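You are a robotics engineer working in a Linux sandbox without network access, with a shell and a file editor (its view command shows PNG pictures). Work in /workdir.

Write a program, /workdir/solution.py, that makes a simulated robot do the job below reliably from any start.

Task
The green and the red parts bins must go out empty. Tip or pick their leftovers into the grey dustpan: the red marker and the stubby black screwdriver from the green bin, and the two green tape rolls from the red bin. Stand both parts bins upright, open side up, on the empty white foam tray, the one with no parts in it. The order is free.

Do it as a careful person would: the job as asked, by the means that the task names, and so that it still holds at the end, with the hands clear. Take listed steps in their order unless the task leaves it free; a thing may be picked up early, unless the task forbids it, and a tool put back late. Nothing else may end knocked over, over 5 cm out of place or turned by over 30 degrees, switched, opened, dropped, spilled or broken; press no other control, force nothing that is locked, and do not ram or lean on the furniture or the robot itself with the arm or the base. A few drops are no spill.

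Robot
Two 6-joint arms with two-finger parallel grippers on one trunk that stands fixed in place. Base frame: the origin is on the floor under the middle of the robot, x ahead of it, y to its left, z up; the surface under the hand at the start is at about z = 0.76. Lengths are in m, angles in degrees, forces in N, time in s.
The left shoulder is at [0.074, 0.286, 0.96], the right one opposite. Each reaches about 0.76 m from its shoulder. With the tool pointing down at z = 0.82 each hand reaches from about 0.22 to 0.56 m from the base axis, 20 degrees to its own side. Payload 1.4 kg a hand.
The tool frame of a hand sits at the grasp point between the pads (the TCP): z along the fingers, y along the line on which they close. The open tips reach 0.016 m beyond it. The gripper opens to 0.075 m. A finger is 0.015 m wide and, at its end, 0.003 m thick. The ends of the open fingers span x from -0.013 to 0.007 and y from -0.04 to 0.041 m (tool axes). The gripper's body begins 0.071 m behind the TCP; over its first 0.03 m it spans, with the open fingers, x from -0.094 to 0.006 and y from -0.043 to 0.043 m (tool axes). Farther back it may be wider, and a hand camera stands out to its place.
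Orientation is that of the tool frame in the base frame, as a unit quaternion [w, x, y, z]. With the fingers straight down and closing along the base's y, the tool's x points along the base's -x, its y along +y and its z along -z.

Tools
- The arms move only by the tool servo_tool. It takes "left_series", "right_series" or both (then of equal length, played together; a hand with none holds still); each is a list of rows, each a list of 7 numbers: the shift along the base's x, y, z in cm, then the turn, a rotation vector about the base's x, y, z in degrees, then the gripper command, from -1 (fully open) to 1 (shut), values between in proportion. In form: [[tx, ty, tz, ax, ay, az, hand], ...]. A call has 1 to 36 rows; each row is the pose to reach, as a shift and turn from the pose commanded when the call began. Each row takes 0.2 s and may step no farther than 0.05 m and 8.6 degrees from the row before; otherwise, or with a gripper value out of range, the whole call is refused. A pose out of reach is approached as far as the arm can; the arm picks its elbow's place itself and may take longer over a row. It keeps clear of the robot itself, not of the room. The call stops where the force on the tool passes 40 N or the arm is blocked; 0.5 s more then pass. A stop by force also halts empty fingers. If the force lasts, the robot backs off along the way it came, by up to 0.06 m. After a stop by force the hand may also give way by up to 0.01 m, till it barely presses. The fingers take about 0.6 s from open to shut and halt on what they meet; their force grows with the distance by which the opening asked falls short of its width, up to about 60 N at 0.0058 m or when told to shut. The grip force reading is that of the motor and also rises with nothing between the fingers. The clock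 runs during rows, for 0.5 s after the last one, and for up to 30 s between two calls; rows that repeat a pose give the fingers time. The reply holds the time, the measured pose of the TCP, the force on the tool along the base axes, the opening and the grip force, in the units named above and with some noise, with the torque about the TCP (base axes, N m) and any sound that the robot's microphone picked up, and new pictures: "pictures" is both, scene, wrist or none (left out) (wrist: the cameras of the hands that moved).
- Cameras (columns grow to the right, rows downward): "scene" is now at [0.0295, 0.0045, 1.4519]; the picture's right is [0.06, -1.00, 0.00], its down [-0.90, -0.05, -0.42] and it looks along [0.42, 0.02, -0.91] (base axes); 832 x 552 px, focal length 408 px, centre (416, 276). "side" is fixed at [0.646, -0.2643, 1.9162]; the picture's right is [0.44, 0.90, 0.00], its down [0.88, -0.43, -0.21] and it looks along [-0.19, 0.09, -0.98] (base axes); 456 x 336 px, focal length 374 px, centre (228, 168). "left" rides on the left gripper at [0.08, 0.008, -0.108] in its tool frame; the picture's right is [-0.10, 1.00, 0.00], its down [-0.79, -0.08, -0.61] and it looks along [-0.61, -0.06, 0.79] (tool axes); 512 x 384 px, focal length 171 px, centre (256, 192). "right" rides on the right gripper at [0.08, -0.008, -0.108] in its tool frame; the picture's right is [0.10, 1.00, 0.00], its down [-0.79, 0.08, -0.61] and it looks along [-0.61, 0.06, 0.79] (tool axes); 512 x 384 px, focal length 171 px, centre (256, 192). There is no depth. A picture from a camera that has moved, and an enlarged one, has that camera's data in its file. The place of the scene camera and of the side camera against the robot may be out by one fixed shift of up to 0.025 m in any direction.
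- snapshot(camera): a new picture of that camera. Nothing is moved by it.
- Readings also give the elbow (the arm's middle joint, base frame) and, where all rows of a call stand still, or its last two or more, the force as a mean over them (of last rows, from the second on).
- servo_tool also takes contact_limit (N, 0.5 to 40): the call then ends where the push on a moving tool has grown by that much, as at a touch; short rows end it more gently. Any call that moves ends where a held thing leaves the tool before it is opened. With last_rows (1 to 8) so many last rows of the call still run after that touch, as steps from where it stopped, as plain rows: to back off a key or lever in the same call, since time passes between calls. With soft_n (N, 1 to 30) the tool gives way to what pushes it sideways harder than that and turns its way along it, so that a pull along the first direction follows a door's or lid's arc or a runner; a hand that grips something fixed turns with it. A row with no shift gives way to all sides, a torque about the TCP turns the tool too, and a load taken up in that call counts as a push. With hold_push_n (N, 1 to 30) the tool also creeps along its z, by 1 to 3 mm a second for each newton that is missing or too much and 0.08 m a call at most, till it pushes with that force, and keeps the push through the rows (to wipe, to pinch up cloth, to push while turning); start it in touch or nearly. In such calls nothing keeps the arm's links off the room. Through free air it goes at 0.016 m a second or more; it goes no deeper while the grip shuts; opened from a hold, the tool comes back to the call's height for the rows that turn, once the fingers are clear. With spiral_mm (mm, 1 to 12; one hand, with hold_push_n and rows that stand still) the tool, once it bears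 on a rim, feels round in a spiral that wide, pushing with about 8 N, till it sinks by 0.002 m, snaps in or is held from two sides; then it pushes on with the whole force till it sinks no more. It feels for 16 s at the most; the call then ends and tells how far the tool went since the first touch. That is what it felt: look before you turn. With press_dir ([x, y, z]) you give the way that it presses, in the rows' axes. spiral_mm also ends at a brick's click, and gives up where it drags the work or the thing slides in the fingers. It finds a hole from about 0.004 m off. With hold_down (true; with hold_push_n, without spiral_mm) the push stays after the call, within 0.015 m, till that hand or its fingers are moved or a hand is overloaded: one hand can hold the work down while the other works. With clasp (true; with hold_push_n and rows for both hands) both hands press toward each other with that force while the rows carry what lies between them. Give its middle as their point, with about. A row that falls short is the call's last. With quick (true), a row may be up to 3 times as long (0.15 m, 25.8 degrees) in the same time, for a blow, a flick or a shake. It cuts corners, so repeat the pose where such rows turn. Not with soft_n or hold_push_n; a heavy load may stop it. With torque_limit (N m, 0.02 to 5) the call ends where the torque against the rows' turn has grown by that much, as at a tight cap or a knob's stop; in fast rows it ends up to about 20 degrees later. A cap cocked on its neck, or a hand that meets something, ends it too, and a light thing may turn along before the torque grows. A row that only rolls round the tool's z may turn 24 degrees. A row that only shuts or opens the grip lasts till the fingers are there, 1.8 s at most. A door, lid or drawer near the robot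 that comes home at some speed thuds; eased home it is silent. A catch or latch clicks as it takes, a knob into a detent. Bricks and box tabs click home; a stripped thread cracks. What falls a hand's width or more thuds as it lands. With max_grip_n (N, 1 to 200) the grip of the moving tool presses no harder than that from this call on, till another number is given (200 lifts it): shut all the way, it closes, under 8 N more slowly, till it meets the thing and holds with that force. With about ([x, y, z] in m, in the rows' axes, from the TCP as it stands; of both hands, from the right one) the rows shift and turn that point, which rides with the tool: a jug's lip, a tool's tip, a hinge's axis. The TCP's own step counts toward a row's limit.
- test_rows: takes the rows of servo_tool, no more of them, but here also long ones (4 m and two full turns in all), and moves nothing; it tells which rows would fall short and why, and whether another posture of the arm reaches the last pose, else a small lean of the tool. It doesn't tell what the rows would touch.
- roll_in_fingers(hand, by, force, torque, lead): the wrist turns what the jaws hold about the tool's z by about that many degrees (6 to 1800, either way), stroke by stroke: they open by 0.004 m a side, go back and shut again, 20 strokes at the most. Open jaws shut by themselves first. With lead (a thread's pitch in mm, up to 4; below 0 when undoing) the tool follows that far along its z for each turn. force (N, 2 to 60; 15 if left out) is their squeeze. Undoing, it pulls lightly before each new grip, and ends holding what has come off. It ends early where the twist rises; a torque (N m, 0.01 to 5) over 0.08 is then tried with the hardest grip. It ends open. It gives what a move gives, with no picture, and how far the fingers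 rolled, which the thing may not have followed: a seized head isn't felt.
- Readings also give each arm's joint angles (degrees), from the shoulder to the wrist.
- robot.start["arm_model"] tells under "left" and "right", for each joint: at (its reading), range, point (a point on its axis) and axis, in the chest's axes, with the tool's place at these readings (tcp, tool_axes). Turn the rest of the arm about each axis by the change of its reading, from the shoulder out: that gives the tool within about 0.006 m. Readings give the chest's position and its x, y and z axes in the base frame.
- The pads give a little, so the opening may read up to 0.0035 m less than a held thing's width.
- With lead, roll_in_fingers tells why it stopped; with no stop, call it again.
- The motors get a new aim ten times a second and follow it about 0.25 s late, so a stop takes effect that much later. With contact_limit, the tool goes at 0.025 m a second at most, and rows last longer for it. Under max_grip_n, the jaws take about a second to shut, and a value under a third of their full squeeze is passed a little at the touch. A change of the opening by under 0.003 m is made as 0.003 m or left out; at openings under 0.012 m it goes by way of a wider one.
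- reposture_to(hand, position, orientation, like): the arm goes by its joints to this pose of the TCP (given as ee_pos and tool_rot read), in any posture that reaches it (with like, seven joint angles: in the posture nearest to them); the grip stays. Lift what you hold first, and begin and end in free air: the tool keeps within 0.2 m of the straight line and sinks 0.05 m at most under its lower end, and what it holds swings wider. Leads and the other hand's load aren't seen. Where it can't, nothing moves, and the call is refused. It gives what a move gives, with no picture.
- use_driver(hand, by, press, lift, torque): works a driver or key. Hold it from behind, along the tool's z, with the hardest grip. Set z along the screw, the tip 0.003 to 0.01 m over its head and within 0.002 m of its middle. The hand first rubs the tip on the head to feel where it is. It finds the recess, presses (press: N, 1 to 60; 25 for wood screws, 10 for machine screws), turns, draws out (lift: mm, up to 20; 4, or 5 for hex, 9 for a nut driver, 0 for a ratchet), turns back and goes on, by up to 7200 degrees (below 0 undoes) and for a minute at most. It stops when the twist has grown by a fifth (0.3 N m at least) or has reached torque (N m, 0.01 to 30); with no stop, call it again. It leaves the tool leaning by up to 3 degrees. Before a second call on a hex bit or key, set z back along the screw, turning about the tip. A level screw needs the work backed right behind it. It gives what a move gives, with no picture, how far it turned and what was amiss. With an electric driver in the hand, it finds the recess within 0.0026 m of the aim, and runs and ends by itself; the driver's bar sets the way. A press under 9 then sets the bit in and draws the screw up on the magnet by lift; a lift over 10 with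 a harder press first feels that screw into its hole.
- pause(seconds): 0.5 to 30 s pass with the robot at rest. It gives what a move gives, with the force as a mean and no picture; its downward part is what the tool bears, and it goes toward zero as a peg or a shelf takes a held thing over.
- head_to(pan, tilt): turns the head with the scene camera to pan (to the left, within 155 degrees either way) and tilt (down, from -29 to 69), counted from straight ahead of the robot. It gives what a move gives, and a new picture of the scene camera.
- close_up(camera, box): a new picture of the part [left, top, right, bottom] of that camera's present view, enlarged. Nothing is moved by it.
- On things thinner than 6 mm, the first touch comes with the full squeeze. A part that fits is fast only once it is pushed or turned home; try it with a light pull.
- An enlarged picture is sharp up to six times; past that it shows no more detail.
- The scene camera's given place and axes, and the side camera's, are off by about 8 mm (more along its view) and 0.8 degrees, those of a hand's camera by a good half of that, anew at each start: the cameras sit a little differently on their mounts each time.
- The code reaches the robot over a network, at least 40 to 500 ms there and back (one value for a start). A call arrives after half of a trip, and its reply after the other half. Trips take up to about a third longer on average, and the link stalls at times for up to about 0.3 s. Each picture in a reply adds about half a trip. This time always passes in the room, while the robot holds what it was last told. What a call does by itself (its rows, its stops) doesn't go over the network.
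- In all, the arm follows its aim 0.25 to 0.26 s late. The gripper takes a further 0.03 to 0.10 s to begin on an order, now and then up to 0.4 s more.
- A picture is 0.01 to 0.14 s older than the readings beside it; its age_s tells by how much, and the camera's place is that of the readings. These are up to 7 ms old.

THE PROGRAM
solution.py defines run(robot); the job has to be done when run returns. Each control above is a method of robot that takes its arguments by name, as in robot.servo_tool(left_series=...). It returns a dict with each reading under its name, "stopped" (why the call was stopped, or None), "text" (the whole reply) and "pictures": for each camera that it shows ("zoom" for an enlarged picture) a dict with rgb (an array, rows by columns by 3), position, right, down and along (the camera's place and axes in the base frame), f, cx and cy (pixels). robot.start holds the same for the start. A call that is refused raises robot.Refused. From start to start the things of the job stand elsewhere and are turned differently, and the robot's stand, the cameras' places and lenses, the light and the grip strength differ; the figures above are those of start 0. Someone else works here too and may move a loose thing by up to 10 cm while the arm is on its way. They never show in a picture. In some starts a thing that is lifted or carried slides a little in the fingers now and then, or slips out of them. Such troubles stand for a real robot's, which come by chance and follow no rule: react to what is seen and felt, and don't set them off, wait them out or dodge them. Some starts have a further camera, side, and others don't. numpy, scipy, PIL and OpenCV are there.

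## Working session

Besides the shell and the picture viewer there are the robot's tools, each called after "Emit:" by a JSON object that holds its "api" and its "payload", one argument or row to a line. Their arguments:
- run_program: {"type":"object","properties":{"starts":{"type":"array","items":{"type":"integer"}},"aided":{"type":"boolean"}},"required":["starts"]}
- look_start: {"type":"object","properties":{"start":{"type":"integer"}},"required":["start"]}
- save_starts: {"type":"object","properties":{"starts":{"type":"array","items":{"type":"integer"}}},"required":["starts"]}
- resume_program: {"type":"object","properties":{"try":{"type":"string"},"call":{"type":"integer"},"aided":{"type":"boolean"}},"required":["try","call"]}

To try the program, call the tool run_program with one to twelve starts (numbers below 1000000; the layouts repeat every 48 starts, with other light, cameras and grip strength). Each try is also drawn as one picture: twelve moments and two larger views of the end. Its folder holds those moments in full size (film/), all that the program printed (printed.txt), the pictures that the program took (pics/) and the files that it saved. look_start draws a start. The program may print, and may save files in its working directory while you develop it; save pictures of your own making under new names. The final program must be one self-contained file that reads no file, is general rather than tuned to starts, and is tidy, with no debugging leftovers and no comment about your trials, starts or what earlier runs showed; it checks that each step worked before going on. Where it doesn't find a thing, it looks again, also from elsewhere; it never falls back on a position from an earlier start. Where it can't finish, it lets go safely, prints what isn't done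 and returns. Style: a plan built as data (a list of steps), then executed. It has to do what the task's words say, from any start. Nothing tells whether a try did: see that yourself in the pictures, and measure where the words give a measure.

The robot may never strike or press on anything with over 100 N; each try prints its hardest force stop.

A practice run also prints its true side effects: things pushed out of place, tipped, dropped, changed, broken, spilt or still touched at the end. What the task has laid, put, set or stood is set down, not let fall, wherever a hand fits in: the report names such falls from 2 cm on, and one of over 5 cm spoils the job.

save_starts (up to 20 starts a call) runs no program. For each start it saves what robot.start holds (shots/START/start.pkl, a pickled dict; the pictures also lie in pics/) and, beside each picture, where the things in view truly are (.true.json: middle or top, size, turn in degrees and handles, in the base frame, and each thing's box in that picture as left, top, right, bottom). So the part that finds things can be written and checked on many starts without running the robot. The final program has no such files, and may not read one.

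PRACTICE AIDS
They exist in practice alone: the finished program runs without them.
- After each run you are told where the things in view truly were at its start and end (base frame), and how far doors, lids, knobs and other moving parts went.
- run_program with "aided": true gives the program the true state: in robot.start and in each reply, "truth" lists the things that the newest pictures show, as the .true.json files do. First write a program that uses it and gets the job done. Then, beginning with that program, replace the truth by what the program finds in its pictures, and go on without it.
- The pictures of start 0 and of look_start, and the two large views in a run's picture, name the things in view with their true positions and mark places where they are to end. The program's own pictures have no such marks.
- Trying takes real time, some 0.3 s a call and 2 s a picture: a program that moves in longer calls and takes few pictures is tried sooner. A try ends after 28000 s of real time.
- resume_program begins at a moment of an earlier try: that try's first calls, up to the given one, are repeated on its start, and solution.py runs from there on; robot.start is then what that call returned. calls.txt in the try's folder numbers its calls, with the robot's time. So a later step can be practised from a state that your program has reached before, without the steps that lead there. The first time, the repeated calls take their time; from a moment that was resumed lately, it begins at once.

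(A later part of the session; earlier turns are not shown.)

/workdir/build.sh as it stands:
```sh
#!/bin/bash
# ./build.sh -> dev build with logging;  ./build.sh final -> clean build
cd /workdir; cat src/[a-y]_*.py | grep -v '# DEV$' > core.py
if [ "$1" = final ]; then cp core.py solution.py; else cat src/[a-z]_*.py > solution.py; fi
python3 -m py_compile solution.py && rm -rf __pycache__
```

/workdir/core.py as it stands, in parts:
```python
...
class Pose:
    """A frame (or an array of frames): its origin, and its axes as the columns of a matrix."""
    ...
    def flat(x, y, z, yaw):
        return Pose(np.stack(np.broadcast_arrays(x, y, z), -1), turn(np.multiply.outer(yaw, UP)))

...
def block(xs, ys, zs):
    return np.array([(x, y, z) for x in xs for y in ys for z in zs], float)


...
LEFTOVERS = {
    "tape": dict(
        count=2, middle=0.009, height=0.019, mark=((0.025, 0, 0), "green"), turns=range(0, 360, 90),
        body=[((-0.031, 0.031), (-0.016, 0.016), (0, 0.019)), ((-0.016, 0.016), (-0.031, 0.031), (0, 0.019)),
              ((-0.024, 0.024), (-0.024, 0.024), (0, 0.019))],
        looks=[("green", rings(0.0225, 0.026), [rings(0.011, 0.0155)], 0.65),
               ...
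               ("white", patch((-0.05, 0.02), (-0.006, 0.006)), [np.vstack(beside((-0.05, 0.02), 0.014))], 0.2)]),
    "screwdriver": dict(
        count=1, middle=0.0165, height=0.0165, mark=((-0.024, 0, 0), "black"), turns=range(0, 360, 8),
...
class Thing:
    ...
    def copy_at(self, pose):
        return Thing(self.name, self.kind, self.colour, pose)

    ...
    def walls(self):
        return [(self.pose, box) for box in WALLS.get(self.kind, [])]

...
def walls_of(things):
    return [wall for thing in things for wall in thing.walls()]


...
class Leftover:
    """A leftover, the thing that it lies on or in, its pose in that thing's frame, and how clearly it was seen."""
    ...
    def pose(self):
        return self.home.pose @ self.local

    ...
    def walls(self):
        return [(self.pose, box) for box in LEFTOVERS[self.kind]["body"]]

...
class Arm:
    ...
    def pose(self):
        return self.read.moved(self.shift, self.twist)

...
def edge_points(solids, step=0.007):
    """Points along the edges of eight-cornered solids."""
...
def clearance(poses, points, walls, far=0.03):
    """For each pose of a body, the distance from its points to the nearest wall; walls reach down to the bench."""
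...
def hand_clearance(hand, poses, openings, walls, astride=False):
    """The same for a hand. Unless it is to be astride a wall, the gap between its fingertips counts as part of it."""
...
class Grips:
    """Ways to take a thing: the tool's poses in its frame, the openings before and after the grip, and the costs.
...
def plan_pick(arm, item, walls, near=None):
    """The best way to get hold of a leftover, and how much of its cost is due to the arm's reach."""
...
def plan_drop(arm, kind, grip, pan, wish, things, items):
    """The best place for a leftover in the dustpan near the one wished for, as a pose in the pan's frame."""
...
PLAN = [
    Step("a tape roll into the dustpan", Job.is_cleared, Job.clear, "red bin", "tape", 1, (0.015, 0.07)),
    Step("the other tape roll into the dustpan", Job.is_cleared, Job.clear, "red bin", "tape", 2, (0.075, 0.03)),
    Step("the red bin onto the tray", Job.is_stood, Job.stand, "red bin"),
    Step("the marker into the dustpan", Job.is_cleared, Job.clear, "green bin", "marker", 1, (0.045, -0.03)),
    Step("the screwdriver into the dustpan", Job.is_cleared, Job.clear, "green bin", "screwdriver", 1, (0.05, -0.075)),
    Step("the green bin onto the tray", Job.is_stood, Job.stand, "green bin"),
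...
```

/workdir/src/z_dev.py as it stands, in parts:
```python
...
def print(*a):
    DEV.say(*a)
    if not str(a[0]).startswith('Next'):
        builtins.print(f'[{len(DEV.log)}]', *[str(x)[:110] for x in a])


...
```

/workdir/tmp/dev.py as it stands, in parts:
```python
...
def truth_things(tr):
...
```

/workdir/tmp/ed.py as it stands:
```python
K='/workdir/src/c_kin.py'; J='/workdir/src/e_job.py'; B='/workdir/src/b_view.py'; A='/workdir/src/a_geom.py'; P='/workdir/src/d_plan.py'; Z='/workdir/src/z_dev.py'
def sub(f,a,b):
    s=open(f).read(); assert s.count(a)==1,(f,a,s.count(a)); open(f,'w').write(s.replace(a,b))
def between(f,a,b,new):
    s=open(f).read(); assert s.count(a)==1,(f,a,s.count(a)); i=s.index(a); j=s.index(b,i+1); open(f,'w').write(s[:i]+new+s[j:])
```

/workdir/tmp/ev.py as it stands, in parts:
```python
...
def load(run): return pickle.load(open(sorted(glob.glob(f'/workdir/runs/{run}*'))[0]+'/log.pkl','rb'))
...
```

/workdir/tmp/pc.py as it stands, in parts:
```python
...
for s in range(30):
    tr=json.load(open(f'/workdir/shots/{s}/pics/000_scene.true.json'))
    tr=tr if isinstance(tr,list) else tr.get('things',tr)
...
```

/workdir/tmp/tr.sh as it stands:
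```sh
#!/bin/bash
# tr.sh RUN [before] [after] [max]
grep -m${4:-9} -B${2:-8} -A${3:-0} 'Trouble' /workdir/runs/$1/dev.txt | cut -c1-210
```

```bash
cd /workdir && grep -h "   drop" runs/020_*/dev.txt | awk '{print $2,$3,$4,$5,$6,$7,$8}' | sort -k1,1 -s | awk '{printf "%s | ", $0} NR%4==0{print ""}' | cut -c1-230; cat > tmp/dp.py <<'E'
from ev import *
import core
class FA(Arm):
    def __init__(s,h): s.hand=h; s.shift=np.zeros(3); s.twist=np.zeros(3)
arm=FA('left')
def sim(s,wishes):
    tr=json.load(open(f'/workdir/shots/{s}/pics/000_scene.true.json')); T=truth_things(tr if isinstance(tr,list) else tr['things'])
    pan=T['pan']; items=[]; out=[]
    g=T['green'].copy_at(Pose.flat(T['tray'].pose.pos[0]-.085,pan.pose.pos[1]-.27,.76,T['green'].pose.yaw))
    src=[('tape',T['red'],Pose.flat(.05,0,.004,0)),('tape',T['red'],Pose.flat(-.05,0,.004,0)),('marker',g,Pose.flat(-.02,0,.004,180)),('screwdriver',g,Pose.flat(.065,0,.004,90))]
    for (k,h,l),w in zip(src,wishes):
        grip,_=plan_pick(arm,Leftover(k,h,l,1),h.walls()); grip=Grips(grip.pose,min(grip.width+.014,.075),grip.width,0)
        p=plan_drop(arm,k,grip,pan,w,[pan,h],items); body=edge_points([block(*b) for b in LEFTOVERS[k]['body']])
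        room=min(clearance((pan.pose@p)[None],body,walls_of(items))[0],hand_clearance('left',(pan.pose@p@grip.pose)[None],np.array([grip.opening]),walls_of(items))[0])
        wall=min(clearance((pan.pose@p)[None],body,pan.walls())[0],hand_clearance('left',(pan.pose@p@grip.pose)[None],np.array([grip.opening]),pan.walls())[0])
        items.append(Leftover(k,pan,p,1)); out.append(f'{k[:2]} {p.pos[0]:.3f},{p.pos[1]:+.3f},{p.yaw:4.0f} r{room*1000:2.0f} w{wall*1000:2.0f}')
    print(s,' | '.join(out))
for wishes in eval(sys.argv[1]):
    print(wishes)
    for s in (0,2,7,9,15): sim(s,wishes)
E
cd tmp && python3 dp.py "[[(.015,.07),(.075,.03),(.045,-.03),(.05,-.075)],[(.005,.05),(.08,.06),(.045,-.085),(.04,-.025)],[(.08,.07),(.01,.04),(.045,-.085),(.04,-.025)]]"
```

```text
marker 1.6 [ 0.055 -0.045 0.003] 180.0 | marker 1.7 [ 0.055 -0.045 0.003] 180.0 | marker 1.8 [ 0.055 -0.045 0.003] 0.0 | marker 1.2 [ 0.055 -0.035 0.003] 0.0 | 
marker 2.1 [ 0.055 -0.05 0.003] 0.0 | marker 1.4 [ 0.055 -0.04 0.003] 180.0 | marker 2.3 [ 0.06 -0.055 0.003] 0.0 | marker 2.3 [ 0.05 -0.05 0.003] -30.00000000000003 | 
marker 2.5 [ 0.055 -0.055 0.003] -15.000000000000002 | marker 2.3 [ 0.055 -0.055 0.003] 180.0 | marker 1.8 [ 0.055 -0.045 0.003] 0.0 | marker 1.8 [ 0.055 -0.045 0.003] 0.0 | 
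screwdriver 4.1 [ 0.08 -0.085 0.003] 0.0 | screwdriver 33.5 [ 0.05 -0.08 0.003] 0.0 | screwdriver 33.4 [ 0.05 -0.075 0.003] 0.0 | screwdriver 2.1 [ 0.05 -0.08 0.003] 0.0 | 
screwdriver 35.0 [ 0.05 -0.08 0.003] 0.0 | screwdriver 4.7 [ 0.05 -0.09 0.003] 0.0 | screwdriver 34.6 [ 0.05 -0.08 0.003] 0.0 | screwdriver 4.1 [ 0.04 -0.085 0.003] -15.000000000000002 | 
screwdriver 6.0 [ 0.03 -0.085 0.003] 0.0 | screwdriver 36.8 [ 0.04 -0.05 0.003] -45.00000000000002 | screwdriver 33.6 [ 0.05 -0.075 0.003] 0.0 | screwdriver 33.4 [ 0.05 -0.075 0.003] 0.0 | 
tape 1.7 [0.02 0.05 0.003] 180.0  | tape 2.0 [0.08 0.005 0.003] 135.0  | tape 1.8 [0.02 0.05 0.003] 180.0  | tape 2.3 [0.08 0.005 0.003] 135.0  | 
tape 1.7 [0.02 0.05 0.003] 180.0  | tape 2.2 [0.08 0.005 0.003] 135.0  | tape 1.7 [0.02 0.05 0.003] 0.0  | tape 1.8 [0.08 0.02 0.003] -30.00000000000003  | 
tape 1.8 [0.03 0.055 0.003] 15.000000000000002  | tape 2.5 [0.08 0. 0.003] -45.00000000000002  | tape 1.6 [0.02 0.055 0.003] 180.0  | tape 1.8 [0.08 0.01 0.003] 135.0  | 
tape 1.7 [0.035 0.065 0.003] -75.00000000000003  | tape 2.0 [0.08 0.005 0.003] -90.00000000000001  | tape 1.9 [0.02 0.05 0.003] 180.0  | tape 2.1 [0.08 0.005 0.003] 135.0  | 
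tape 1.8 [0.02 0.05 0.003] 180.0  | tape 2.0 [0.08 0.005 0.003] 135.0  | tape 1.7 [0.03 0.055 0.003] 15.000000000000002  | tape 2.6 [ 0.08 -0.005 0.003] -45.00000000000002 | 
tape 1.7 [0.02 0.05 0.003] 180.0  | tape 2.1 [0.08 0.005 0.003] 135.0  | tape 1.7 [0.02 0.05 0.003] 180.0  | tape 2.1 [0.08 0.01 0.003] 150.0  | 
[(0.015, 0.07), (0.075, 0.03), (0.045, -0.03), (0.05, -0.075)]
0 ta 0.020,+0.050, 180 r30 w15 | ta 0.080,+0.010, 150 r 6 w18 | ma 0.055,-0.045, 180 r13 w15 | sc 0.050,-0.075,   0 r 3 w 7
2 ta 0.020,+0.050, 180 r30 w15 | ta 0.080,+0.010, 150 r 6 w18 | ma 0.055,-0.045,   0 r12 w15 | sc 0.050,-0.075,   0 r 0 w14
7 ta 0.020,+0.050, 180 r30 w15 | ta 0.080,+0.010, 150 r 6 w18 | ma 0.055,-0.050,   0 r10 w15 | sc 0.050,-0.080,   0 r 0 w 9
9 ta 0.030,+0.055,  15 r30 w13 | ta 0.080,+0.000, -45 r 8 w30 | ma 0.055,-0.050, 180 r 9 w15 | sc 0.050,-0.080,   0 r 0 w12
15 ta 0.035,+0.065, 105 r30 w12 | ta 0.080,+0.005, -60 r 9 w30 | ma 0.055,-0.055,   0 r 9 w15 | sc 0.030,-0.015, -30 r 4 w 7
[(0.005, 0.05), (0.08, 0.06), (0.045, -0.085), (0.04, -0.025)]
0 ta 0.020,+0.045, 180 r30 w16 | ta 0.080,+0.010, 150 r 3 w18 | ma 0.055,-0.075, 180 r30 w13 | sc 0.040,-0.025, -15 r 4 w17
2 ta 0.020,+0.045, 180 r30 w16 | ta 0.080,+0.010, 150 r 3 w18 | ma 0.055,-0.075, -15 r30 w15 | sc 0.040,-0.030, -15 r 2 w17
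7 ta 0.020,+0.045, 180 r30 w16 | ta 0.080,+0.010, 150 r 3 w18 | ma 0.055,-0.075, -15 r30 w15 | sc 0.040,-0.030, -15 r 2 w17
9 ta 0.020,+0.045,   0 r30 w16 | ta 0.075,+0.000, -45 r 5 w30 | ma 0.055,-0.075, 180 r22 w13 | sc 0.040,-0.040, -15 r 3 w14
15 ta 0.020,+0.045,   0 r30 w14 | ta 0.075,+0.000, -45 r 5 w30 | ma 0.055,-0.075, -15 r22 w15 | sc 0.035,-0.035, -30 r 1 w12
[(0.08, 0.07), (0.01, 0.04), (0.045, -0.085), (0.04, -0.025)]
0 ta 0.080,+0.070,  90 r30 w17 | ta 0.020,+0.025, 180 r 6 w10 | ma 0.055,-0.075, 180 r30 w13 | sc 0.050,-0.030, 180 r 7 w26
2 ta 0.080,+0.070, -90 r30 w17 | ta 0.020,+0.025, 180 r 6 w10 | ma 0.055,-0.075, -15 r30 w15 | sc 0.080,-0.040, -30 r 4 w30
7 ta 0.080,+0.070,  90 r30 w17 | ta 0.020,+0.025, 180 r 6 w10 | ma 0.055,-0.075, -15 r30 w15 | sc 0.080,-0.040, -15 r 3 w30
9 ta 0.080,+0.070,  90 r30 w17 | ta 0.015,+0.030,   0 r 8 w11 | ma 0.055,-0.075, 180 r30 w13 | sc 0.045,-0.030,  15 r 3 w22
15 ta 0.080,+0.070,  90 r30 w17 | ta 0.015,+0.030,   0 r 8 w11 | ma 0.055,-0.075, -15 r30 w15 | sc 0.080,-0.035, -15 r 8 w30
```

```bash
cd /workdir/tmp && sed -i 's/    for (k,h,l),w in zip(src,wishes):/    if len(wishes)>4: src[2:]=src[:1:-1]\n    for (k,h,l),w in zip(src,wishes):/' dp.py && python3 dp.py "[[(.08,.09),(.01,.06),(.045,-.1),(.06,-.035)],[(.08,.09),(.01,.06),(.045,-.1),(.05,-.02),1],[(.08,.09),(.01,.06),(.045,-.02),(.05,-.08)]]"
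```

```text
[(0.08, 0.09), (0.01, 0.06), (0.045, -0.1), (0.06, -0.035)]
0 ta 0.080,+0.075,  90 r30 w12 | ta 0.025,+0.030, 180 r 5 w15 | ma 0.055,-0.075, 180 r30 w13 | sc 0.060,-0.035, 180 r13 w30
2 ta 0.070,+0.070, -90 r30 w17 | ta 0.015,+0.025, 180 r 5 w 7 | ma 0.055,-0.080, -15 r30 w14 | sc 0.080,-0.040, -15 r 8 w30
7 ta 0.080,+0.075,  90 r30 w12 | ta 0.025,+0.030, 180 r 5 w15 | ma 0.055,-0.075, -15 r30 w15 | sc 0.080,-0.040, -30 r 6 w30
9 ta 0.080,+0.075,  90 r30 w12 | ta 0.015,+0.035,   0 r 8 w11 | ma 0.055,-0.075, 180 r30 w13 | sc 0.065,-0.040, -15 r 4 w30
15 ta 0.080,+0.075,  90 r30 w12 | ta 0.015,+0.035,   0 r 8 w11 | ma 0.055,-0.075, -15 r30 w15 | sc 0.065,-0.035, -15 r 4 w30
[(0.08, 0.09), (0.01, 0.06), (0.045, -0.1), (0.05, -0.02), 1]
0 ta 0.080,+0.075,  90 r30 w12 | ta 0.025,+0.030, 180 r 5 w15 | sc 0.045,-0.065,   0 r30 w16 | ma 0.055,-0.020, 180 r 0 w15
2 ta 0.070,+0.070, -90 r30 w17 | ta 0.015,+0.025, 180 r 5 w 7 | sc 0.045,-0.080, -15 r30 w13 | ma 0.075,-0.025,   0 r 6 w24
7 ta 0.080,+0.075,  90 r30 w12 | ta 0.025,+0.030, 180 r 5 w15 | sc 0.045,-0.075,   0 r30 w14 | ma 0.065,-0.025,   0 r 5 w24
9 ta 0.080,+0.075,  90 r30 w12 | ta 0.015,+0.035,   0 r 8 w11 | sc 0.045,-0.080, -15 r30 w15 | ma 0.060,-0.015,-165 r 6 w20
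15 ta 0.080,+0.075,  90 r30 w12 | ta 0.015,+0.035,   0 r 8 w11 | sc 0.045,-0.075,   0 r30 w14 | ma 0.055,-0.020,   0 r 7 w15
[(0.08, 0.09), (0.01, 0.06), (0.045, -0.02), (0.05, -0.08)]
0 ta 0.080,+0.075,  90 r30 w12 | ta 0.025,+0.030, 180 r 5 w15 | ma 0.050,-0.025,-150 r 8 w15 | sc 0.065,-0.060,  30 r11 w15
2 ta 0.070,+0.070, -90 r30 w17 | ta 0.015,+0.025, 180 r 5 w 7 | ma 0.055,-0.030,  15 r 9 w15 | sc 0.075,-0.080,   0 r 3 w 9
7 ta 0.080,+0.075,  90 r30 w12 | ta 0.025,+0.030, 180 r 5 w15 | ma 0.055,-0.030,  15 r10 w15 | sc 0.070,-0.080,   0 r 3 w 9
9 ta 0.080,+0.075,  90 r30 w12 | ta 0.015,+0.035,   0 r 8 w11 | ma 0.055,-0.025,-165 r12 w15 | sc 0.055,-0.075,  15 r 3 w 8
15 ta 0.080,+0.075,  90 r30 w12 | ta 0.015,+0.035,   0 r 8 w11 | ma 0.050,-0.020,  30 r11 w15 | sc 0.070,-0.080,   0 r 6 w 9
```

```bash
cd /workdir/tmp && python3 dp.py "[[(.075,.09),(.01,.05),(.045,-.1),(.045,-.035)]]" && cat > e4.py <<'E'
from ed import *
sub(J,'(0.015, 0.07))','(0.075, 0.09))'); sub(J,'(0.075, 0.03))','(0.01, 0.05))'); sub(J,'(0.045, -0.03))','(0.045, -0.1))'); sub(J,'(0.05, -0.075))','(0.045, -0.035))')
E
python3 e4.py; cd ..; for r in 51 54 56 57 59; do echo "== $r"; tmp/tr.sh 020_start$r 7 3 1 | grep -v -E 'settle|survey'; done
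```

```text
[(0.075, 0.09), (0.01, 0.05), (0.045, -0.1), (0.045, -0.035)]
0 ta 0.075,+0.075,  90 r30 w12 | ta 0.020,+0.030, 180 r 5 w11 | ma 0.055,-0.075, 180 r30 w13 | sc 0.045,-0.035, 180 r 9 w25
2 ta 0.070,+0.070, -90 r30 w17 | ta 0.015,+0.025, 180 r 5 w 7 | ma 0.055,-0.080, -15 r30 w14 | sc 0.080,-0.040, -15 r 8 w30
7 ta 0.075,+0.075,  90 r30 w12 | ta 0.020,+0.030, 180 r 5 w11 | ma 0.055,-0.075, -15 r30 w15 | sc 0.075,-0.040, -30 r 6 w30
9 ta 0.075,+0.075,  90 r30 w12 | ta 0.015,+0.030,   0 r 6 w11 | ma 0.055,-0.075, 180 r30 w13 | sc 0.045,-0.030,  15 r 3 w22
15 ta 0.075,+0.075,  90 r30 w12 | ta 0.015,+0.030,   0 r 6 w11 | ma 0.055,-0.075, -15 r30 w15 | sc 0.080,-0.035, -15 r 8 w30
== 51
   lower None [-0.0006  0.0004 -0.0007] [-4.8, 3.5, 1.7]
  [10] look red 0.96/69 d [-2.8 -0.5  2. ] [ 0.4 -1.3  0.1]
   close [0.001] 0.59
   lower None [ 0.0011 -0.0007  0.0038] [-0.4, 1.3, 1.8]
   width 0.0004
Trouble: the fingers missed the tape
   search tray 0.95
  [21]   red/ta 0.007,0.001,0 s0.95 | red/ta -0.052,0.003,0 s0.80 | gre/ma -0.023,0.000,180 s0.97 | gre/sc 0.058,0.009,97 s0.72 |
== 54
   lower None [ 0.0004 -0.0005  0.0025] [-4.4, 1.8, 1.6]
  [16] look red 0.89/219 gre 0.99/55 d [ 1.8 -0.9 -0.2] [ 0.4 -0.1  0.5]
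   close [-0.0061] 1.0
   lower None [ 0.0001  0.0002 -0.    ] [-0.6, -0.1, 1.4]
   width 0.0
Trouble: the fingers missed the tape
  [25]   red/ta -0.053,-0.001,0 s0.95 | red/ta 0.006,0.006,0 s0.94 | gre/ma -0.020,0.002,-179 s0.98 | gre/sc 0.066,0.006,83 s0.71 |
Next: a tape roll into the dustpan
== 56
   lower None [-0.0012 -0.      0.0019] [2.2, -1.2, 2.6]
  [16] look red 0.81/252 gre 0.97/31 dus 0.86/60 d [-1.5 -1.2  1.5] [ 0.4 -0.3  0.9]
   close [] 0.0
   lower None [ 0.0012 -0.0008  0.0085] [-1.7, 0.3, 1.1]
   lower None [ 0.0001 -0.0016  0.0006] [-0.8, 0.5, 2.7]
   width 0.0
Trouble: the fingers missed the tape
  [27]   red/ta -0.052,-0.001,0 s0.94 | red/ta 0.009,0.005,0 s0.93 | gre/ma -0.021,0.000,180 s0.98 | gre/sc 0.058,0.007,102 s0.70 |
Next: a tape roll into the dustpan
== 57
   lower None [-0.0007 -0.      0.0035] [-0.2, -0.6, 2.8]
  [154] look gre 0.78/77 d [-2.2  1.5  4.3] [0.3 0.3 0. ]
   close [] 0.0
   lower None [ 0.0013 -0.0042  0.0036] [0.5, 0.7, 4.4]
   width 0.0528
Trouble: the fingers missed the screwdriver
  [162]   dus/ta 0.080,-0.005,0 s0.95 | dus/ta 0.032,0.052,0 s0.95 | dus/ma 0.054,-0.057,-178 s0.72 | gre/sc 0.062,0.005,106 s0.77 |
Next: the screwdriver into the dustpan
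== 59
   lower None [0.     0.0012 0.0016] [1.2, -0.3, 0.5]
  [11] look red 0.83/240 gre 0.00/15 dus 1.00/49 d [-0.7  0.5 -0.1] [-0.3  0.   0.4]
   close [-0.0011] 0.66
   lower None [-0.001   0.0005  0.0008] [-2.0, -0.1, 3.0]
   width 0.0
Trouble: the fingers missed the tape
  [22]   red/ta -0.051,0.000,0 s0.94 | red/ta 0.010,0.002,0 s0.95 | gre/ma -0.021,0.001,180 s0.98 | gre/sc 0.067,0.007,86 s0.83 |
Next: a tape roll into the dustpan
```

```bash
cd /workdir && ./build.sh
```

```text
(no output)
```

Emit:
{"api": "run_program", "payload": {
  "starts": [60,61,62,64,65,66,67,68,69,70,71,72]
}}

```text
start 60: the program ran to its end; ended at 547 s after 247 calls; force stops 0; side effects: none; picture: runs/021_start60/film.png
truly, at the start (base frame, m): stubby screwdriver middle [0.395, -0.12, 0.78], turned -90.0 degrees; dustpan middle [0.432, 0.312, 0.792], turned 0.0 degrees; marker pen middle [0.48, -0.12, 0.773], turned 0.0 degrees; insulating tape middle [0.379, 0.061, 0.773], turned -86.0 degrees; insulating tape middle [0.479, 0.067, 0.773], turned -86.0 degrees; green parts bin middle [0.46, -0.12, 0.822], turned -90.0 degrees; side base tray top [0.51, -0.42, 0.78], turned -90.0 degrees; red reject bin middle [0.429, 0.064, 0.822], turned -86.0 degrees; side base tray middle [0.51, -0.42, 0.774], turned -90.0 degrees
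truly, at the end (base frame, m): stubby screwdriver middle [0.485, 0.282, 0.78], turned -14.0 degrees; dustpan middle [0.433, 0.312, 0.792], turned 0.0 degrees; marker pen middle [0.488, 0.234, 0.772], turned -15.0 degrees; insulating tape middle [0.507, 0.388, 0.774], turned -180.0 degrees; insulating tape middle [0.455, 0.346, 0.773], turned -89.0 degrees; green parts bin middle [0.494, -0.339, 0.842], turned -88.0 degrees; side base tray top [0.51, -0.42, 0.779], turned -90.0 degrees; red reject bin middle [0.474, -0.509, 0.842], turned -89.0 degrees; side base tray middle [0.51, -0.42, 0.774], turned -90.0 degrees; tester's power switch middle [0.68, 0.6, 0.81], turned to -12.0 degrees (shut -12.0, open 12.0); green test button middle [0.68, 0.64, 0.812], slid to -0.0 (shut 0.0, open 0.003)
truly, parts that move: tester's power switch turns from -12 (shut) to 12 (open) degrees: -12 at the start, -12 to -12 on the way, -12 at the end; green test button slides from 0 (shut) to 3 (open) mm: -0 at the start, -0 to -0 on the way, -0 at the end; screwdriver bit turns from 0 (shut) to 360 (open) degrees: -0 at the start, -0 to -0 on the way, -0 at the end; screwdriver trigger turns from 0 (shut) to 5 (open) degrees: -0 at the start, -0 to -0 on the way, -0 at the end
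[144] Trouble: the left arm stopped: stopped in row 8 (left hand): the held thing left the tool; the commanded pose is now th
[180] Trouble: the left arm stopped: stopped in row 6 (left hand): the held thing left the tool; the commanded pose is now th
[247] All done.
[247] END pics 68 cpu 55

start 61: the program ran to its end; ended at 470 s after 217 calls; force stops 0; side effects: none; picture: runs/021_start61/film.png
truly, at the start (base frame, m): stubby screwdriver middle [0.395, -0.07, 0.78], turned -90.0 degrees; dustpan middle [0.433, 0.362, 0.792], turned 0.0 degrees; marker pen middle [0.48, -0.07, 0.773], turned 0.0 degrees; insulating tape middle [0.579, 0.124, 0.773], turned 101.0 degrees; insulating tape middle [0.481, 0.106, 0.773], turned 101.0 degrees; green parts bin middle [0.46, -0.07, 0.822], turned -90.0 degrees; side base tray top [0.51, -0.37, 0.78], turned -90.0 degrees; red reject bin middle [0.53, 0.115, 0.822], turned 101.0 degrees; side base tray middle [0.51, -0.37, 0.774], turned -90.0 degrees
truly, at the end (base frame, m): stubby screwdriver middle [0.504, 0.338, 0.78], turned -13.0 degrees; dustpan middle [0.433, 0.362, 0.792], turned 0.0 degrees; marker pen middle [0.49, 0.292, 0.773], turned -1.0 degrees; insulating tape middle [0.501, 0.439, 0.773], turned -180.0 degrees; insulating tape middle [0.447, 0.392, 0.773], turned 90.0 degrees; green parts bin middle [0.508, -0.281, 0.842], turned -90.0 degrees; side base tray top [0.51, -0.37, 0.779], turned -90.0 degrees; red reject bin middle [0.476, -0.454, 0.842], turned 88.0 degrees; side base tray middle [0.51, -0.37, 0.774], turned -90.0 degrees
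truly, parts that move: tester's power switch turns from -12 (shut) to 12 (open) degrees: -12 at the start, -12 to -12 on the way, -12 at the end; green test button slides from 0 (shut) to 3 (open) mm: -0 at the start, -0 to -0 on the way, -0 at the end; bench scale tare button slides from 0 (shut) to 2 (open) mm: -0 at the start, -0 to -0 on the way, -0 at the end; screwdriver bit turns from 0 (shut) to 360 (open) degrees: -0 at the start, -0 to -0 on the way, -0 at the end; screwdriver trigger turns from 0 (shut) to 5 (open) degrees: -0 at the start, -0 to -0 on the way, -0 at the end
[217] All done.
[217] END pics 60 cpu 38

start 62: the program ran to its end; ended at 396 s after 186 calls; force stops 0; side effects: none; picture: runs/021_start62/film.png
truly, at the start (base frame, m): stubby screwdriver middle [0.475, -0.126, 0.78], turned 79.0 degrees; dustpan middle [0.382, 0.312, 0.792], turned 0.0 degrees; marker pen middle [0.391, -0.109, 0.773], turned 169.0 degrees; insulating tape middle [0.33, 0.085, 0.773], turned -91.0 degrees; insulating tape middle [0.43, 0.083, 0.773], turned -91.0 degrees; green parts bin middle [0.411, -0.113, 0.822], turned 79.0 degrees; side base tray top [0.46, -0.42, 0.78], turned -90.0 degrees; red reject bin middle [0.38, 0.084, 0.822], turned -91.0 degrees; side base tray middle [0.46, -0.42, 0.774], turned -90.0 degrees
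truly, at the end (base frame, m): stubby screwdriver middle [0.447, 0.288, 0.78], turned 27.0 degrees; dustpan middle [0.383, 0.312, 0.792], turned 0.0 degrees; marker pen middle [0.433, 0.233, 0.772], turned 179.0 degrees; insulating tape middle [0.452, 0.39, 0.773], turned -176.0 degrees; insulating tape middle [0.404, 0.337, 0.773], turned -86.0 degrees; green parts bin middle [0.428, -0.321, 0.842], turned 90.0 degrees; side base tray top [0.46, -0.42, 0.779], turned -90.0 degrees; red reject bin middle [0.424, -0.501, 0.842], turned -89.0 degrees; side base tray middle [0.46, -0.42, 0.774], turned -90.0 degrees; tester's power switch middle [0.63, 0.6, 0.81], turned to -12.0 degrees (shut -12.0, open 12.0); green test button middle [0.63, 0.64, 0.812], slid to -0.0 (shut 0.0, open 0.003); power supply plug middle [0.68, 0.452, 0.805], turned -90.0 degrees; speaker tester middle [0.65, 0.66, 0.79], turned -90.0 degrees
truly, parts that move: tester's power switch turns from -12 (shut) to 12 (open) degrees: -12 at the start, -12 to -12 on the way, -12 at the end; green test button slides from 0 (shut) to 3 (open) mm: -0 at the start, -0 to -0 on the way, -0 at the end; screwdriver bit turns from 0 (shut) to 360 (open) degrees: -0 at the start, -0 to -0 on the way, -0 at the end; screwdriver trigger turns from 0 (shut) to 5 (open) degrees: -0 at the start, -0 to -0 on the way, -0 at the end
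[186] All done.
[186] END pics 56 cpu 34

start 64: the program ran to its end; ended at 421 s after 191 calls; force stops 0; side effects: none; picture: runs/021_start64/film.png
truly, at the start (base frame, m): stubby screwdriver middle [0.418, -0.115, 0.78], turned -91.0 degrees; dustpan middle [0.432, 0.312, 0.792], turned 0.0 degrees; marker pen middle [0.503, -0.118, 0.773], turned -1.0 degrees; insulating tape middle [0.41, 0.07, 0.773], turned -90.0 degrees; insulating tape middle [0.51, 0.07, 0.773], turned -90.0 degrees; green parts bin middle [0.483, -0.117, 0.822], turned -91.0 degrees; side base tray top [0.51, -0.42, 0.78], turned -90.0 degrees; red reject bin middle [0.46, 0.07, 0.822], turned -90.0 degrees; side base tray middle [0.51, -0.42, 0.774], turned -90.0 degrees
truly, at the end (base frame, m): stubby screwdriver middle [0.498, 0.281, 0.78], turned -4.0 degrees; dustpan middle [0.433, 0.312, 0.792], turned 0.0 degrees; marker pen middle [0.484, 0.232, 0.772], turned -13.0 degrees; insulating tape middle [0.5, 0.388, 0.773], turned -177.0 degrees; insulating tape middle [0.446, 0.343, 0.773], turned -90.0 degrees; green parts bin middle [0.508, -0.335, 0.842], turned -90.0 degrees; side base tray top [0.51, -0.42, 0.779], turned -90.0 degrees; red reject bin middle [0.477, -0.504, 0.842], turned -90.0 degrees; side base tray middle [0.51, -0.42, 0.774], turned -90.0 degrees; tester's power switch middle [0.68, 0.6, 0.81], turned to -12.0 degrees (shut -12.0, open 12.0); green test button middle [0.68, 0.64, 0.812], slid to -0.0 (shut 0.0, open 0.003)
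truly, parts that move: tester's power switch turns from -12 (shut) to 12 (open) degrees: -12 at the start, -12 to -12 on the way, -12 at the end; green test button slides from 0 (shut) to 3 (open) mm: -0 at the start, -0 to -0 on the way, -0 at the end; bench scale tare button slides from 0 (shut) to 2 (open) mm: -0 at the start, -0 to -0 on the way, -0 at the end; screwdriver bit turns from 0 (shut) to 360 (open) degrees: -0 at the start, -0 to -0 on the way, -0 at the end; screwdriver trigger turns from 0 (shut) to 5 (open) degrees: -0 at the start, -0 to -0 on the way, -0 at the end
[191] All done.
[191] END pics 54 cpu 35

start 65: the program ran to its end; ended at 474 s after 195 calls; force stops 0; side effects: none; picture: runs/021_start65/film.png
truly, at the start (base frame, m): stubby screwdriver middle [0.395, -0.12, 0.78], turned -90.0 degrees; dustpan middle [0.432, 0.312, 0.792], turned 0.0 degrees; marker pen middle [0.48, -0.12, 0.773], turned 0.0 degrees; insulating tape middle [0.477, 0.063, 0.773], turned 78.0 degrees; insulating tape middle [0.379, 0.083, 0.773], turned 78.0 degrees; green parts bin middle [0.46, -0.12, 0.822], turned -90.0 degrees; side base tray top [0.51, -0.42, 0.78], turned -90.0 degrees; red reject bin middle [0.428, 0.073, 0.822], turned 78.0 degrees; side base tray middle [0.51, -0.42, 0.774], turned -90.0 degrees
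truly, at the end (base frame, m): stubby screwdriver middle [0.505, 0.276, 0.78], turned -29.0 degrees; dustpan middle [0.433, 0.312, 0.792], turned 0.0 degrees; marker pen middle [0.488, 0.235, 0.773], turned -15.0 degrees; insulating tape middle [0.505, 0.385, 0.774], turned -180.0 degrees; insulating tape middle [0.447, 0.337, 0.773], turned 85.0 degrees; green parts bin middle [0.483, -0.333, 0.842], turned -90.0 degrees; side base tray top [0.51, -0.42, 0.779], turned -90.0 degrees; red reject bin middle [0.475, -0.498, 0.842], turned 92.0 degrees; side base tray middle [0.51, -0.42, 0.774], turned -90.0 degrees; tester's power switch middle [0.68, 0.6, 0.81], turned to -12.0 degrees (shut -12.0, open 12.0); green test button middle [0.68, 0.64, 0.812], slid to -0.0 (shut 0.0, open 0.003)
truly, parts that move: tester's power switch turns from -12 (shut) to 12 (open) degrees: -12 at the start, -12 to -12 on the way, -12 at the end; green test button slides from 0 (shut) to 3 (open) mm: -0 at the start, -0 to -0 on the way, -0 at the end; bench scale tare button slides from 0 (shut) to 2 (open) mm: -0 at the start, -0 to -0 on the way, -0 at the end; screwdriver bit turns from 0 (shut) to 360 (open) degrees: -0 at the start, -0 to -0 on the way, -0 at the end; screwdriver trigger turns from 0 (shut) to 5 (open) degrees: -0 at the start, -0 to -0 on the way, -0 at the end
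[195] All done.
[195] END pics 57 cpu 34

start 66: the program ran to its end; ended at 1124 s after 486 calls; force stops 0; side effects: none; picture: runs/021_start66/film.png
truly, at the start (base frame, m): stubby screwdriver middle [0.445, -0.07, 0.78], turned -90.0 degrees; dustpan middle [0.483, 0.362, 0.792], turned 0.0 degrees; marker pen middle [0.53, -0.07, 0.773], turned 0.0 degrees; insulating tape middle [0.524, 0.125, 0.773], turned -101.0 degrees; insulating tape middle [0.622, 0.105, 0.773], turned -101.0 degrees; green parts bin middle [0.51, -0.07, 0.822], turned -90.0 degrees; side base tray top [0.56, -0.37, 0.78], turned -90.0 degrees; red reject bin middle [0.573, 0.115, 0.822], turned -101.0 degrees; side base tray middle [0.56, -0.37, 0.774], turned -90.0 degrees
truly, at the end (base frame, m): stubby screwdriver middle [0.533, 0.353, 0.797], turned 0.0 degrees; dustpan middle [0.483, 0.362, 0.792], turned 0.0 degrees; marker pen middle [0.527, 0.279, 0.773], turned -14.0 degrees; insulating tape middle [0.545, 0.432, 0.773], turned 2.0 degrees; insulating tape middle [0.529, 0.362, 0.773], turned 0.0 degrees; green parts bin middle [0.528, -0.461, 0.842], turned -90.0 degrees; side base tray top [0.56, -0.37, 0.779], turned -90.0 degrees; red reject bin middle [0.552, -0.274, 0.842], turned -91.0 degrees; side base tray middle [0.56, -0.37, 0.774], turned -90.0 degrees
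truly, parts that move: tester's power switch turns from -12 (shut) to 12 (open) degrees: -12 at the start, -12 to -12 on the way, -12 at the end; green test button slides from 0 (shut) to 3 (open) mm: -0 at the start, -0 to -0 on the way, -0 at the end; bench scale tare button slides from 0 (shut) to 2 (open) mm: -0 at the start, -0 to -0 on the way, -0 at the end; screwdriver trigger turns from 0 (shut) to 5 (open) degrees: -0 at the start, -0 to -0 on the way, -0 at the end; screwdriver bit turns from 0 (shut) to 360 (open) degrees: -0 at the start, -0 to -0 on the way, -0 at the end
[85] Trouble: the red bin is not where it was
[98] Trouble: the red bin is not where it was
[122] Trouble: the red bin is not where it was
[138] Trouble: the red bin is not where it was
[151] Trouble: the red bin is not where it was
[486] Not done: the other tape roll into the dustpan
[486] END pics 142 cpu 118

start 67: the program ran to its end; ended at 471 s after 208 calls; force stops 0; side effects: none; picture: runs/021_start67/film.png
truly, at the start (base frame, m): stubby screwdriver middle [0.345, -0.07, 0.78], turned -90.0 degrees; dustpan middle [0.383, 0.362, 0.792], turned 0.0 degrees; marker pen middle [0.43, -0.07, 0.773], turned 0.0 degrees; insulating tape middle [0.34, 0.123, 0.773], turned -80.0 degrees; insulating tape middle [0.438, 0.141, 0.773], turned -80.0 degrees; green parts bin middle [0.41, -0.07, 0.822], turned -90.0 degrees; side base tray top [0.46, -0.37, 0.78], turned -90.0 degrees; red reject bin middle [0.389, 0.132, 0.822], turned -80.0 degrees; side base tray middle [0.46, -0.37, 0.774], turned -90.0 degrees
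truly, at the end (base frame, m): stubby screwdriver middle [0.419, 0.329, 0.78], turned 2.0 degrees; dustpan middle [0.383, 0.362, 0.792], turned 0.0 degrees; marker pen middle [0.438, 0.289, 0.773], turned -1.0 degrees; insulating tape middle [0.401, 0.389, 0.773], turned -160.0 degrees; insulating tape middle [0.453, 0.438, 0.773], turned -2.0 degrees; green parts bin middle [0.412, -0.287, 0.842], turned -90.0 degrees; side base tray top [0.46, -0.37, 0.779], turned -90.0 degrees; red reject bin middle [0.456, -0.459, 0.842], turned -89.0 degrees; side base tray middle [0.46, -0.37, 0.774], turned -90.0 degrees; tester's power switch middle [0.63, 0.65, 0.81], turned to -12.0 degrees (shut -12.0, open 12.0); power supply plug middle [0.68, 0.502, 0.805], turned -90.0 degrees; green test button middle [0.63, 0.69, 0.812], slid to -0.0 (shut 0.0, open 0.003); finished base middle [0.643, -0.643, 0.833], turned 179.0 degrees; finished base middle [0.644, -0.665, 0.833], turned 179.0 degrees
truly, parts that move: tester's power switch turns from -12 (shut) to 12 (open) degrees: -12 at the start, -12 to -12 on the way, -12 at the end; green test button slides from 0 (shut) to 3 (open) mm: -0 at the start, -0 to -0 on the way, -0 at the end; bench scale tare button slides from 0 (shut) to 2 (open) mm: -0 at the start, -0 to -0 on the way, -0 at the end; screwdriver trigger turns from 0 (shut) to 5 (open) degrees: -0 at the start, -0 to -0 on the way, -0 at the end; screwdriver bit turns from 0 (shut) to 360 (open) degrees: -0 at the start, -0 to -0 on the way, -0 at the end
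[33] Trouble: the tape is not where it was
[90] Trouble: the red bin is not where it was
[208] All done.
[208] END pics 61 cpu 35

start 68: the program ran to its end; ended at 505 s after 216 calls; force stops 0; side effects: none; picture: runs/021_start68/film.png
truly, at the start (base frame, m): stubby screwdriver middle [0.378, -0.112, 0.78], turned -88.0 degrees; dustpan middle [0.432, 0.312, 0.792], turned 0.0 degrees; marker pen middle [0.463, -0.109, 0.773], turned 2.0 degrees; insulating tape middle [0.53, 0.074, 0.773], turned 93.0 degrees; insulating tape middle [0.43, 0.07, 0.773], turned 93.0 degrees; green parts bin middle [0.443, -0.11, 0.822], turned -88.0 degrees; side base tray top [0.51, -0.42, 0.78], turned -90.0 degrees; red reject bin middle [0.48, 0.072, 0.822], turned 93.0 degrees; side base tray middle [0.51, -0.42, 0.774], turned -90.0 degrees
truly, at the end (base frame, m): stubby screwdriver middle [0.469, 0.287, 0.78], turned 0.0 degrees; dustpan middle [0.433, 0.312, 0.792], turned 0.0 degrees; marker pen middle [0.488, 0.247, 0.773], turned 0.0 degrees; insulating tape middle [0.503, 0.388, 0.773], turned -179.0 degrees; insulating tape middle [0.446, 0.348, 0.773], turned 90.0 degrees; green parts bin middle [0.458, -0.34, 0.842], turned -89.0 degrees; side base tray top [0.51, -0.42, 0.779], turned -90.0 degrees; red reject bin middle [0.502, -0.504, 0.842], turned 90.0 degrees; side base tray middle [0.51, -0.42, 0.774], turned -90.0 degrees; tester's power switch middle [0.68, 0.6, 0.81], turned to -12.0 degrees (shut -12.0, open 12.0); green test button middle [0.68, 0.64, 0.812], slid to -0.0 (shut 0.0, open 0.003)
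truly, parts that move: tester's power switch turns from -12 (shut) to 12 (open) degrees: -12 at the start, -12 to -12 on the way, -12 at the end; green test button slides from 0 (shut) to 3 (open) mm: -0 at the start, -0 to -0 on the way, -0 at the end; bench scale tare button slides from 0 (shut) to 2 (open) mm: -0 at the start, -0 to -0 on the way, -0 at the end; screwdriver trigger turns from 0 (shut) to 5 (open) degrees: -0 at the start, -0 to -0 on the way, -0 at the end; screwdriver bit turns from 0 (shut) to 360 (open) degrees: -0 at the start, -0 to -0 on the way, -0 at the end
[216] All done.
[216] END pics 60 cpu 39

start 69: the program ran to its end; ended at 378 s after 181 calls; force stops 0; side effects: none; picture: runs/021_start69/film.png
truly, at the start (base frame, m): stubby screwdriver middle [0.345, -0.07, 0.78], turned -90.0 degrees; dustpan middle [0.383, 0.362, 0.792], turned 0.0 degrees; marker pen middle [0.43, -0.07, 0.773], turned 0.0 degrees; insulating tape middle [0.429, 0.101, 0.773], turned 84.0 degrees; insulating tape middle [0.329, 0.112, 0.773], turned 84.0 degrees; green parts bin middle [0.41, -0.07, 0.822], turned -90.0 degrees; side base tray top [0.46, -0.37, 0.78], turned -90.0 degrees; red reject bin middle [0.379, 0.107, 0.822], turned 84.0 degrees; side base tray middle [0.46, -0.37, 0.774], turned -90.0 degrees
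truly, at the end (base frame, m): stubby screwdriver middle [0.452, 0.328, 0.78], turned -17.0 degrees; dustpan middle [0.383, 0.362, 0.792], turned 0.0 degrees; marker pen middle [0.441, 0.282, 0.773], turned -15.0 degrees; insulating tape middle [0.454, 0.437, 0.773], turned 177.0 degrees; insulating tape middle [0.393, 0.387, 0.773], turned 84.0 degrees; green parts bin middle [0.432, -0.284, 0.842], turned -90.0 degrees; side base tray top [0.46, -0.37, 0.779], turned -90.0 degrees; red reject bin middle [0.427, -0.452, 0.842], turned 88.0 degrees; side base tray middle [0.46, -0.37, 0.774], turned -90.0 degrees; tester's power switch middle [0.63, 0.65, 0.81], turned to -12.0 degrees (shut -12.0, open 12.0); power supply plug middle [0.68, 0.502, 0.805], turned -90.0 degrees; green test button middle [0.63, 0.69, 0.812], slid to -0.0 (shut 0.0, open 0.003); finished base middle [0.643, -0.643, 0.833], turned 179.0 degrees; finished base middle [0.644, -0.665, 0.833], turned 179.0 degrees
truly, parts that move: tester's power switch turns from -12 (shut) to 12 (open) degrees: -12 at the start, -12 to -12 on the way, -12 at the end; green test button slides from 0 (shut) to 3 (open) mm: -0 at the start, -0 to -0 on the way, -0 at the end; bench scale tare button slides from 0 (shut) to 2 (open) mm: -0 at the start, -0 to -0 on the way, -0 at the end; screwdriver bit turns from 0 (shut) to 360 (open) degrees: -0 at the start, -0 to -0 on the way, -0 at the end; screwdriver trigger turns from 0 (shut) to 5 (open) degrees: -0 at the start, -0 to -0 on the way, -0 at the end
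[181] All done.
[181] END pics 54 cpu 33

start 70: the program ran to its end; ended at 799 s after 318 calls; force stops 0; side effects: none; picture: runs/021_start70/film.png
truly, at the start (base frame, m): stubby screwdriver middle [0.349, -0.153, 0.78], turned -92.0 degrees; dustpan middle [0.432, 0.262, 0.792], turned 0.0 degrees; marker pen middle [0.434, -0.157, 0.773], turned -2.0 degrees; insulating tape middle [0.454, 0.037, 0.773], turned -99.0 degrees; insulating tape middle [0.552, 0.021, 0.773], turned -99.0 degrees; green parts bin middle [0.414, -0.156, 0.822], turned -92.0 degrees; side base tray top [0.51, -0.47, 0.78], turned -90.0 degrees; red reject bin middle [0.503, 0.029, 0.822], turned -99.0 degrees; side base tray middle [0.51, -0.47, 0.774], turned -90.0 degrees
truly, at the end (base frame, m): stubby screwdriver middle [0.344, -0.154, 0.78], turned -90.0 degrees; dustpan middle [0.432, 0.262, 0.792], turned 0.0 degrees; marker pen middle [0.493, 0.181, 0.772], turned -10.0 degrees; insulating tape middle [0.5, 0.336, 0.773], turned -179.0 degrees; insulating tape middle [0.445, 0.288, 0.773], turned -90.0 degrees; green parts bin middle [0.414, -0.156, 0.822], turned -92.0 degrees; side base tray top [0.51, -0.47, 0.779], turned -90.0 degrees; red reject bin middle [0.466, -0.443, 0.842], turned 180.0 degrees; side base tray middle [0.51, -0.47, 0.774], turned -90.0 degrees; tester's power switch middle [0.68, 0.55, 0.81], turned to -12.0 degrees (shut -12.0, open 12.0); green test button middle [0.68, 0.59, 0.812], slid to -0.0 (shut 0.0, open 0.003)
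truly, parts that move: tester's power switch turns from -12 (shut) to 12 (open) degrees: -12 at the start, -12 to -12 on the way, -12 at the end; green test button slides from 0 (shut) to 3 (open) mm: -0 at the start, -0 to -0 on the way, -0 at the end; bench scale tare button slides from 0 (shut) to 2 (open) mm: -0 at the start, -0 to -0 on the way, -0 at the end; screwdriver trigger turns from 0 (shut) to 5 (open) degrees: -0 at the start, -0 to -0 on the way, -0 at the end
[184] Trouble: the hand has no room to take the screwdriver
[214] Trouble: the hand has no room to take the screwdriver
[228] Trouble: the hand has no room to take the screwdriver
[232] Trouble: the green bin is not empty
[234] Trouble: the green bin is not empty
[236] Trouble: the green bin is not empty
[238] Trouble: the green bin is not empty
[240] Trouble: the green bin is not empty
[245] Trouble: the hand has no room to take the screwdriver
[271] Trouble: the hand has no room to take the screwdriver
[283] Trouble: the hand has no room to take the screwdriver
[308] Trouble: the green bin is not empty
[310] Trouble: the green bin is not empty
[312] Trouble: the green bin is not empty
[314] Trouble: the green bin is not empty
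[316] Trouble: the green bin is not empty
[318] Not done: the screwdriver into the dustpan; the green bin onto the tray
[318] END pics 102 cpu 181

start 71: the program ran to its end; ended at 473 s after 231 calls; force stops 0; side effects: none; picture: runs/021_start71/film.png
truly, at the start (base frame, m): stubby screwdriver middle [0.445, -0.17, 0.78], turned -90.0 degrees; dustpan middle [0.482, 0.262, 0.792], turned 0.0 degrees; marker pen middle [0.53, -0.17, 0.773], turned 0.0 degrees; insulating tape middle [0.497, 0.004, 0.773], turned -82.0 degrees; insulating tape middle [0.595, 0.018, 0.773], turned -82.0 degrees; green parts bin middle [0.51, -0.17, 0.822], turned -90.0 degrees; side base tray top [0.56, -0.47, 0.78], turned -90.0 degrees; red reject bin middle [0.546, 0.011, 0.822], turned -82.0 degrees
truly, at the end (base frame, m): stubby screwdriver middle [0.55, 0.252, 0.78], turned 58.0 degrees; dustpan middle [0.483, 0.262, 0.792], turned 0.0 degrees; marker pen middle [0.544, 0.192, 0.772], turned -15.0 degrees; insulating tape middle [0.549, 0.337, 0.773], turned 3.0 degrees; insulating tape middle [0.506, 0.293, 0.773], turned -90.0 degrees; green parts bin middle [0.558, -0.385, 0.842], turned -90.0 degrees; side base tray top [0.56, -0.47, 0.779], turned -90.0 degrees; red reject bin middle [0.526, -0.553, 0.842], turned -90.0 degrees; side base tray middle [0.56, -0.47, 0.774], turned -90.0 degrees
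truly, parts that move: tester's power switch turns from -12 (shut) to 12 (open) degrees: -12 at the start, -12 to -12 on the way, -12 at the end; green test button slides from 0 (shut) to 3 (open) mm: -0 at the start, -0 to -0 on the way, -0 at the end; bench scale tare button slides from 0 (shut) to 2 (open) mm: -0 at the start, -0 to -0 on the way, -0 at the end; screwdriver trigger turns from 0 (shut) to 5 (open) degrees: -0 at the start, -0 to -0 on the way, -0 at the end; screwdriver bit turns from 0 (shut) to 360 (open) degrees: -0 at the start, -0 to -0 on the way, -0 at the end
[231] All done.
[231] END pics 60 cpu 48

start 72: the program ran to its end; ended at 433 s after 203 calls; force stops 0; side effects: none; picture: runs/021_start72/film.png
truly, at the start (base frame, m): stubby screwdriver middle [0.556, -0.072, 0.78], turned 87.0 degrees; dustpan middle [0.432, 0.363, 0.792], turned 0.0 degrees; marker pen middle [0.471, -0.067, 0.773], turned 177.0 degrees; insulating tape middle [0.504, 0.131, 0.773], turned 91.0 degrees; insulating tape middle [0.404, 0.129, 0.773], turned 91.0 degrees; green parts bin middle [0.491, -0.068, 0.822], turned 87.0 degrees; side base tray top [0.51, -0.37, 0.78], turned -90.0 degrees; red reject bin middle [0.454, 0.13, 0.822], turned 91.0 degrees; side base tray middle [0.51, -0.37, 0.774], turned -90.0 degrees
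truly, at the end (base frame, m): stubby screwdriver middle [0.501, 0.325, 0.78], turned -19.0 degrees; dustpan middle [0.432, 0.363, 0.792], turned 0.0 degrees; marker pen middle [0.48, 0.286, 0.773], turned -179.0 degrees; insulating tape middle [0.503, 0.437, 0.773], turned -179.0 degrees; insulating tape middle [0.446, 0.389, 0.773], turned 90.0 degrees; green parts bin middle [0.505, -0.273, 0.842], turned 90.0 degrees; side base tray top [0.51, -0.37, 0.779], turned -90.0 degrees; red reject bin middle [0.504, -0.456, 0.842], turned 88.0 degrees; side base tray middle [0.51, -0.37, 0.774], turned -90.0 degrees; tester's power switch middle [0.68, 0.65, 0.81], turned to -12.0 degrees (shut -12.0, open 12.0)
truly, parts that move: tester's power switch turns from -12 (shut) to 12 (open) degrees: -12 at the start, -12 to -12 on the way, -12 at the end; green test button slides from 0 (shut) to 3 (open) mm: -0 at the start, -0 to -0 on the way, -0 at the end; bench scale tare button slides from 0 (shut) to 2 (open) mm: -0 at the start, -0 to -0 on the way, -0 at the end; screwdriver bit turns from 0 (shut) to 360 (open) degrees: -0 at the start, -0 to -0 on the way, -0 at the end; screwdriver trigger turns from 0 (shut) to 5 (open) degrees: -0 at the start, -0 to -0 on the way, -0 at the end
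[203] All done.
[203] END pics 56 cpu 37
```

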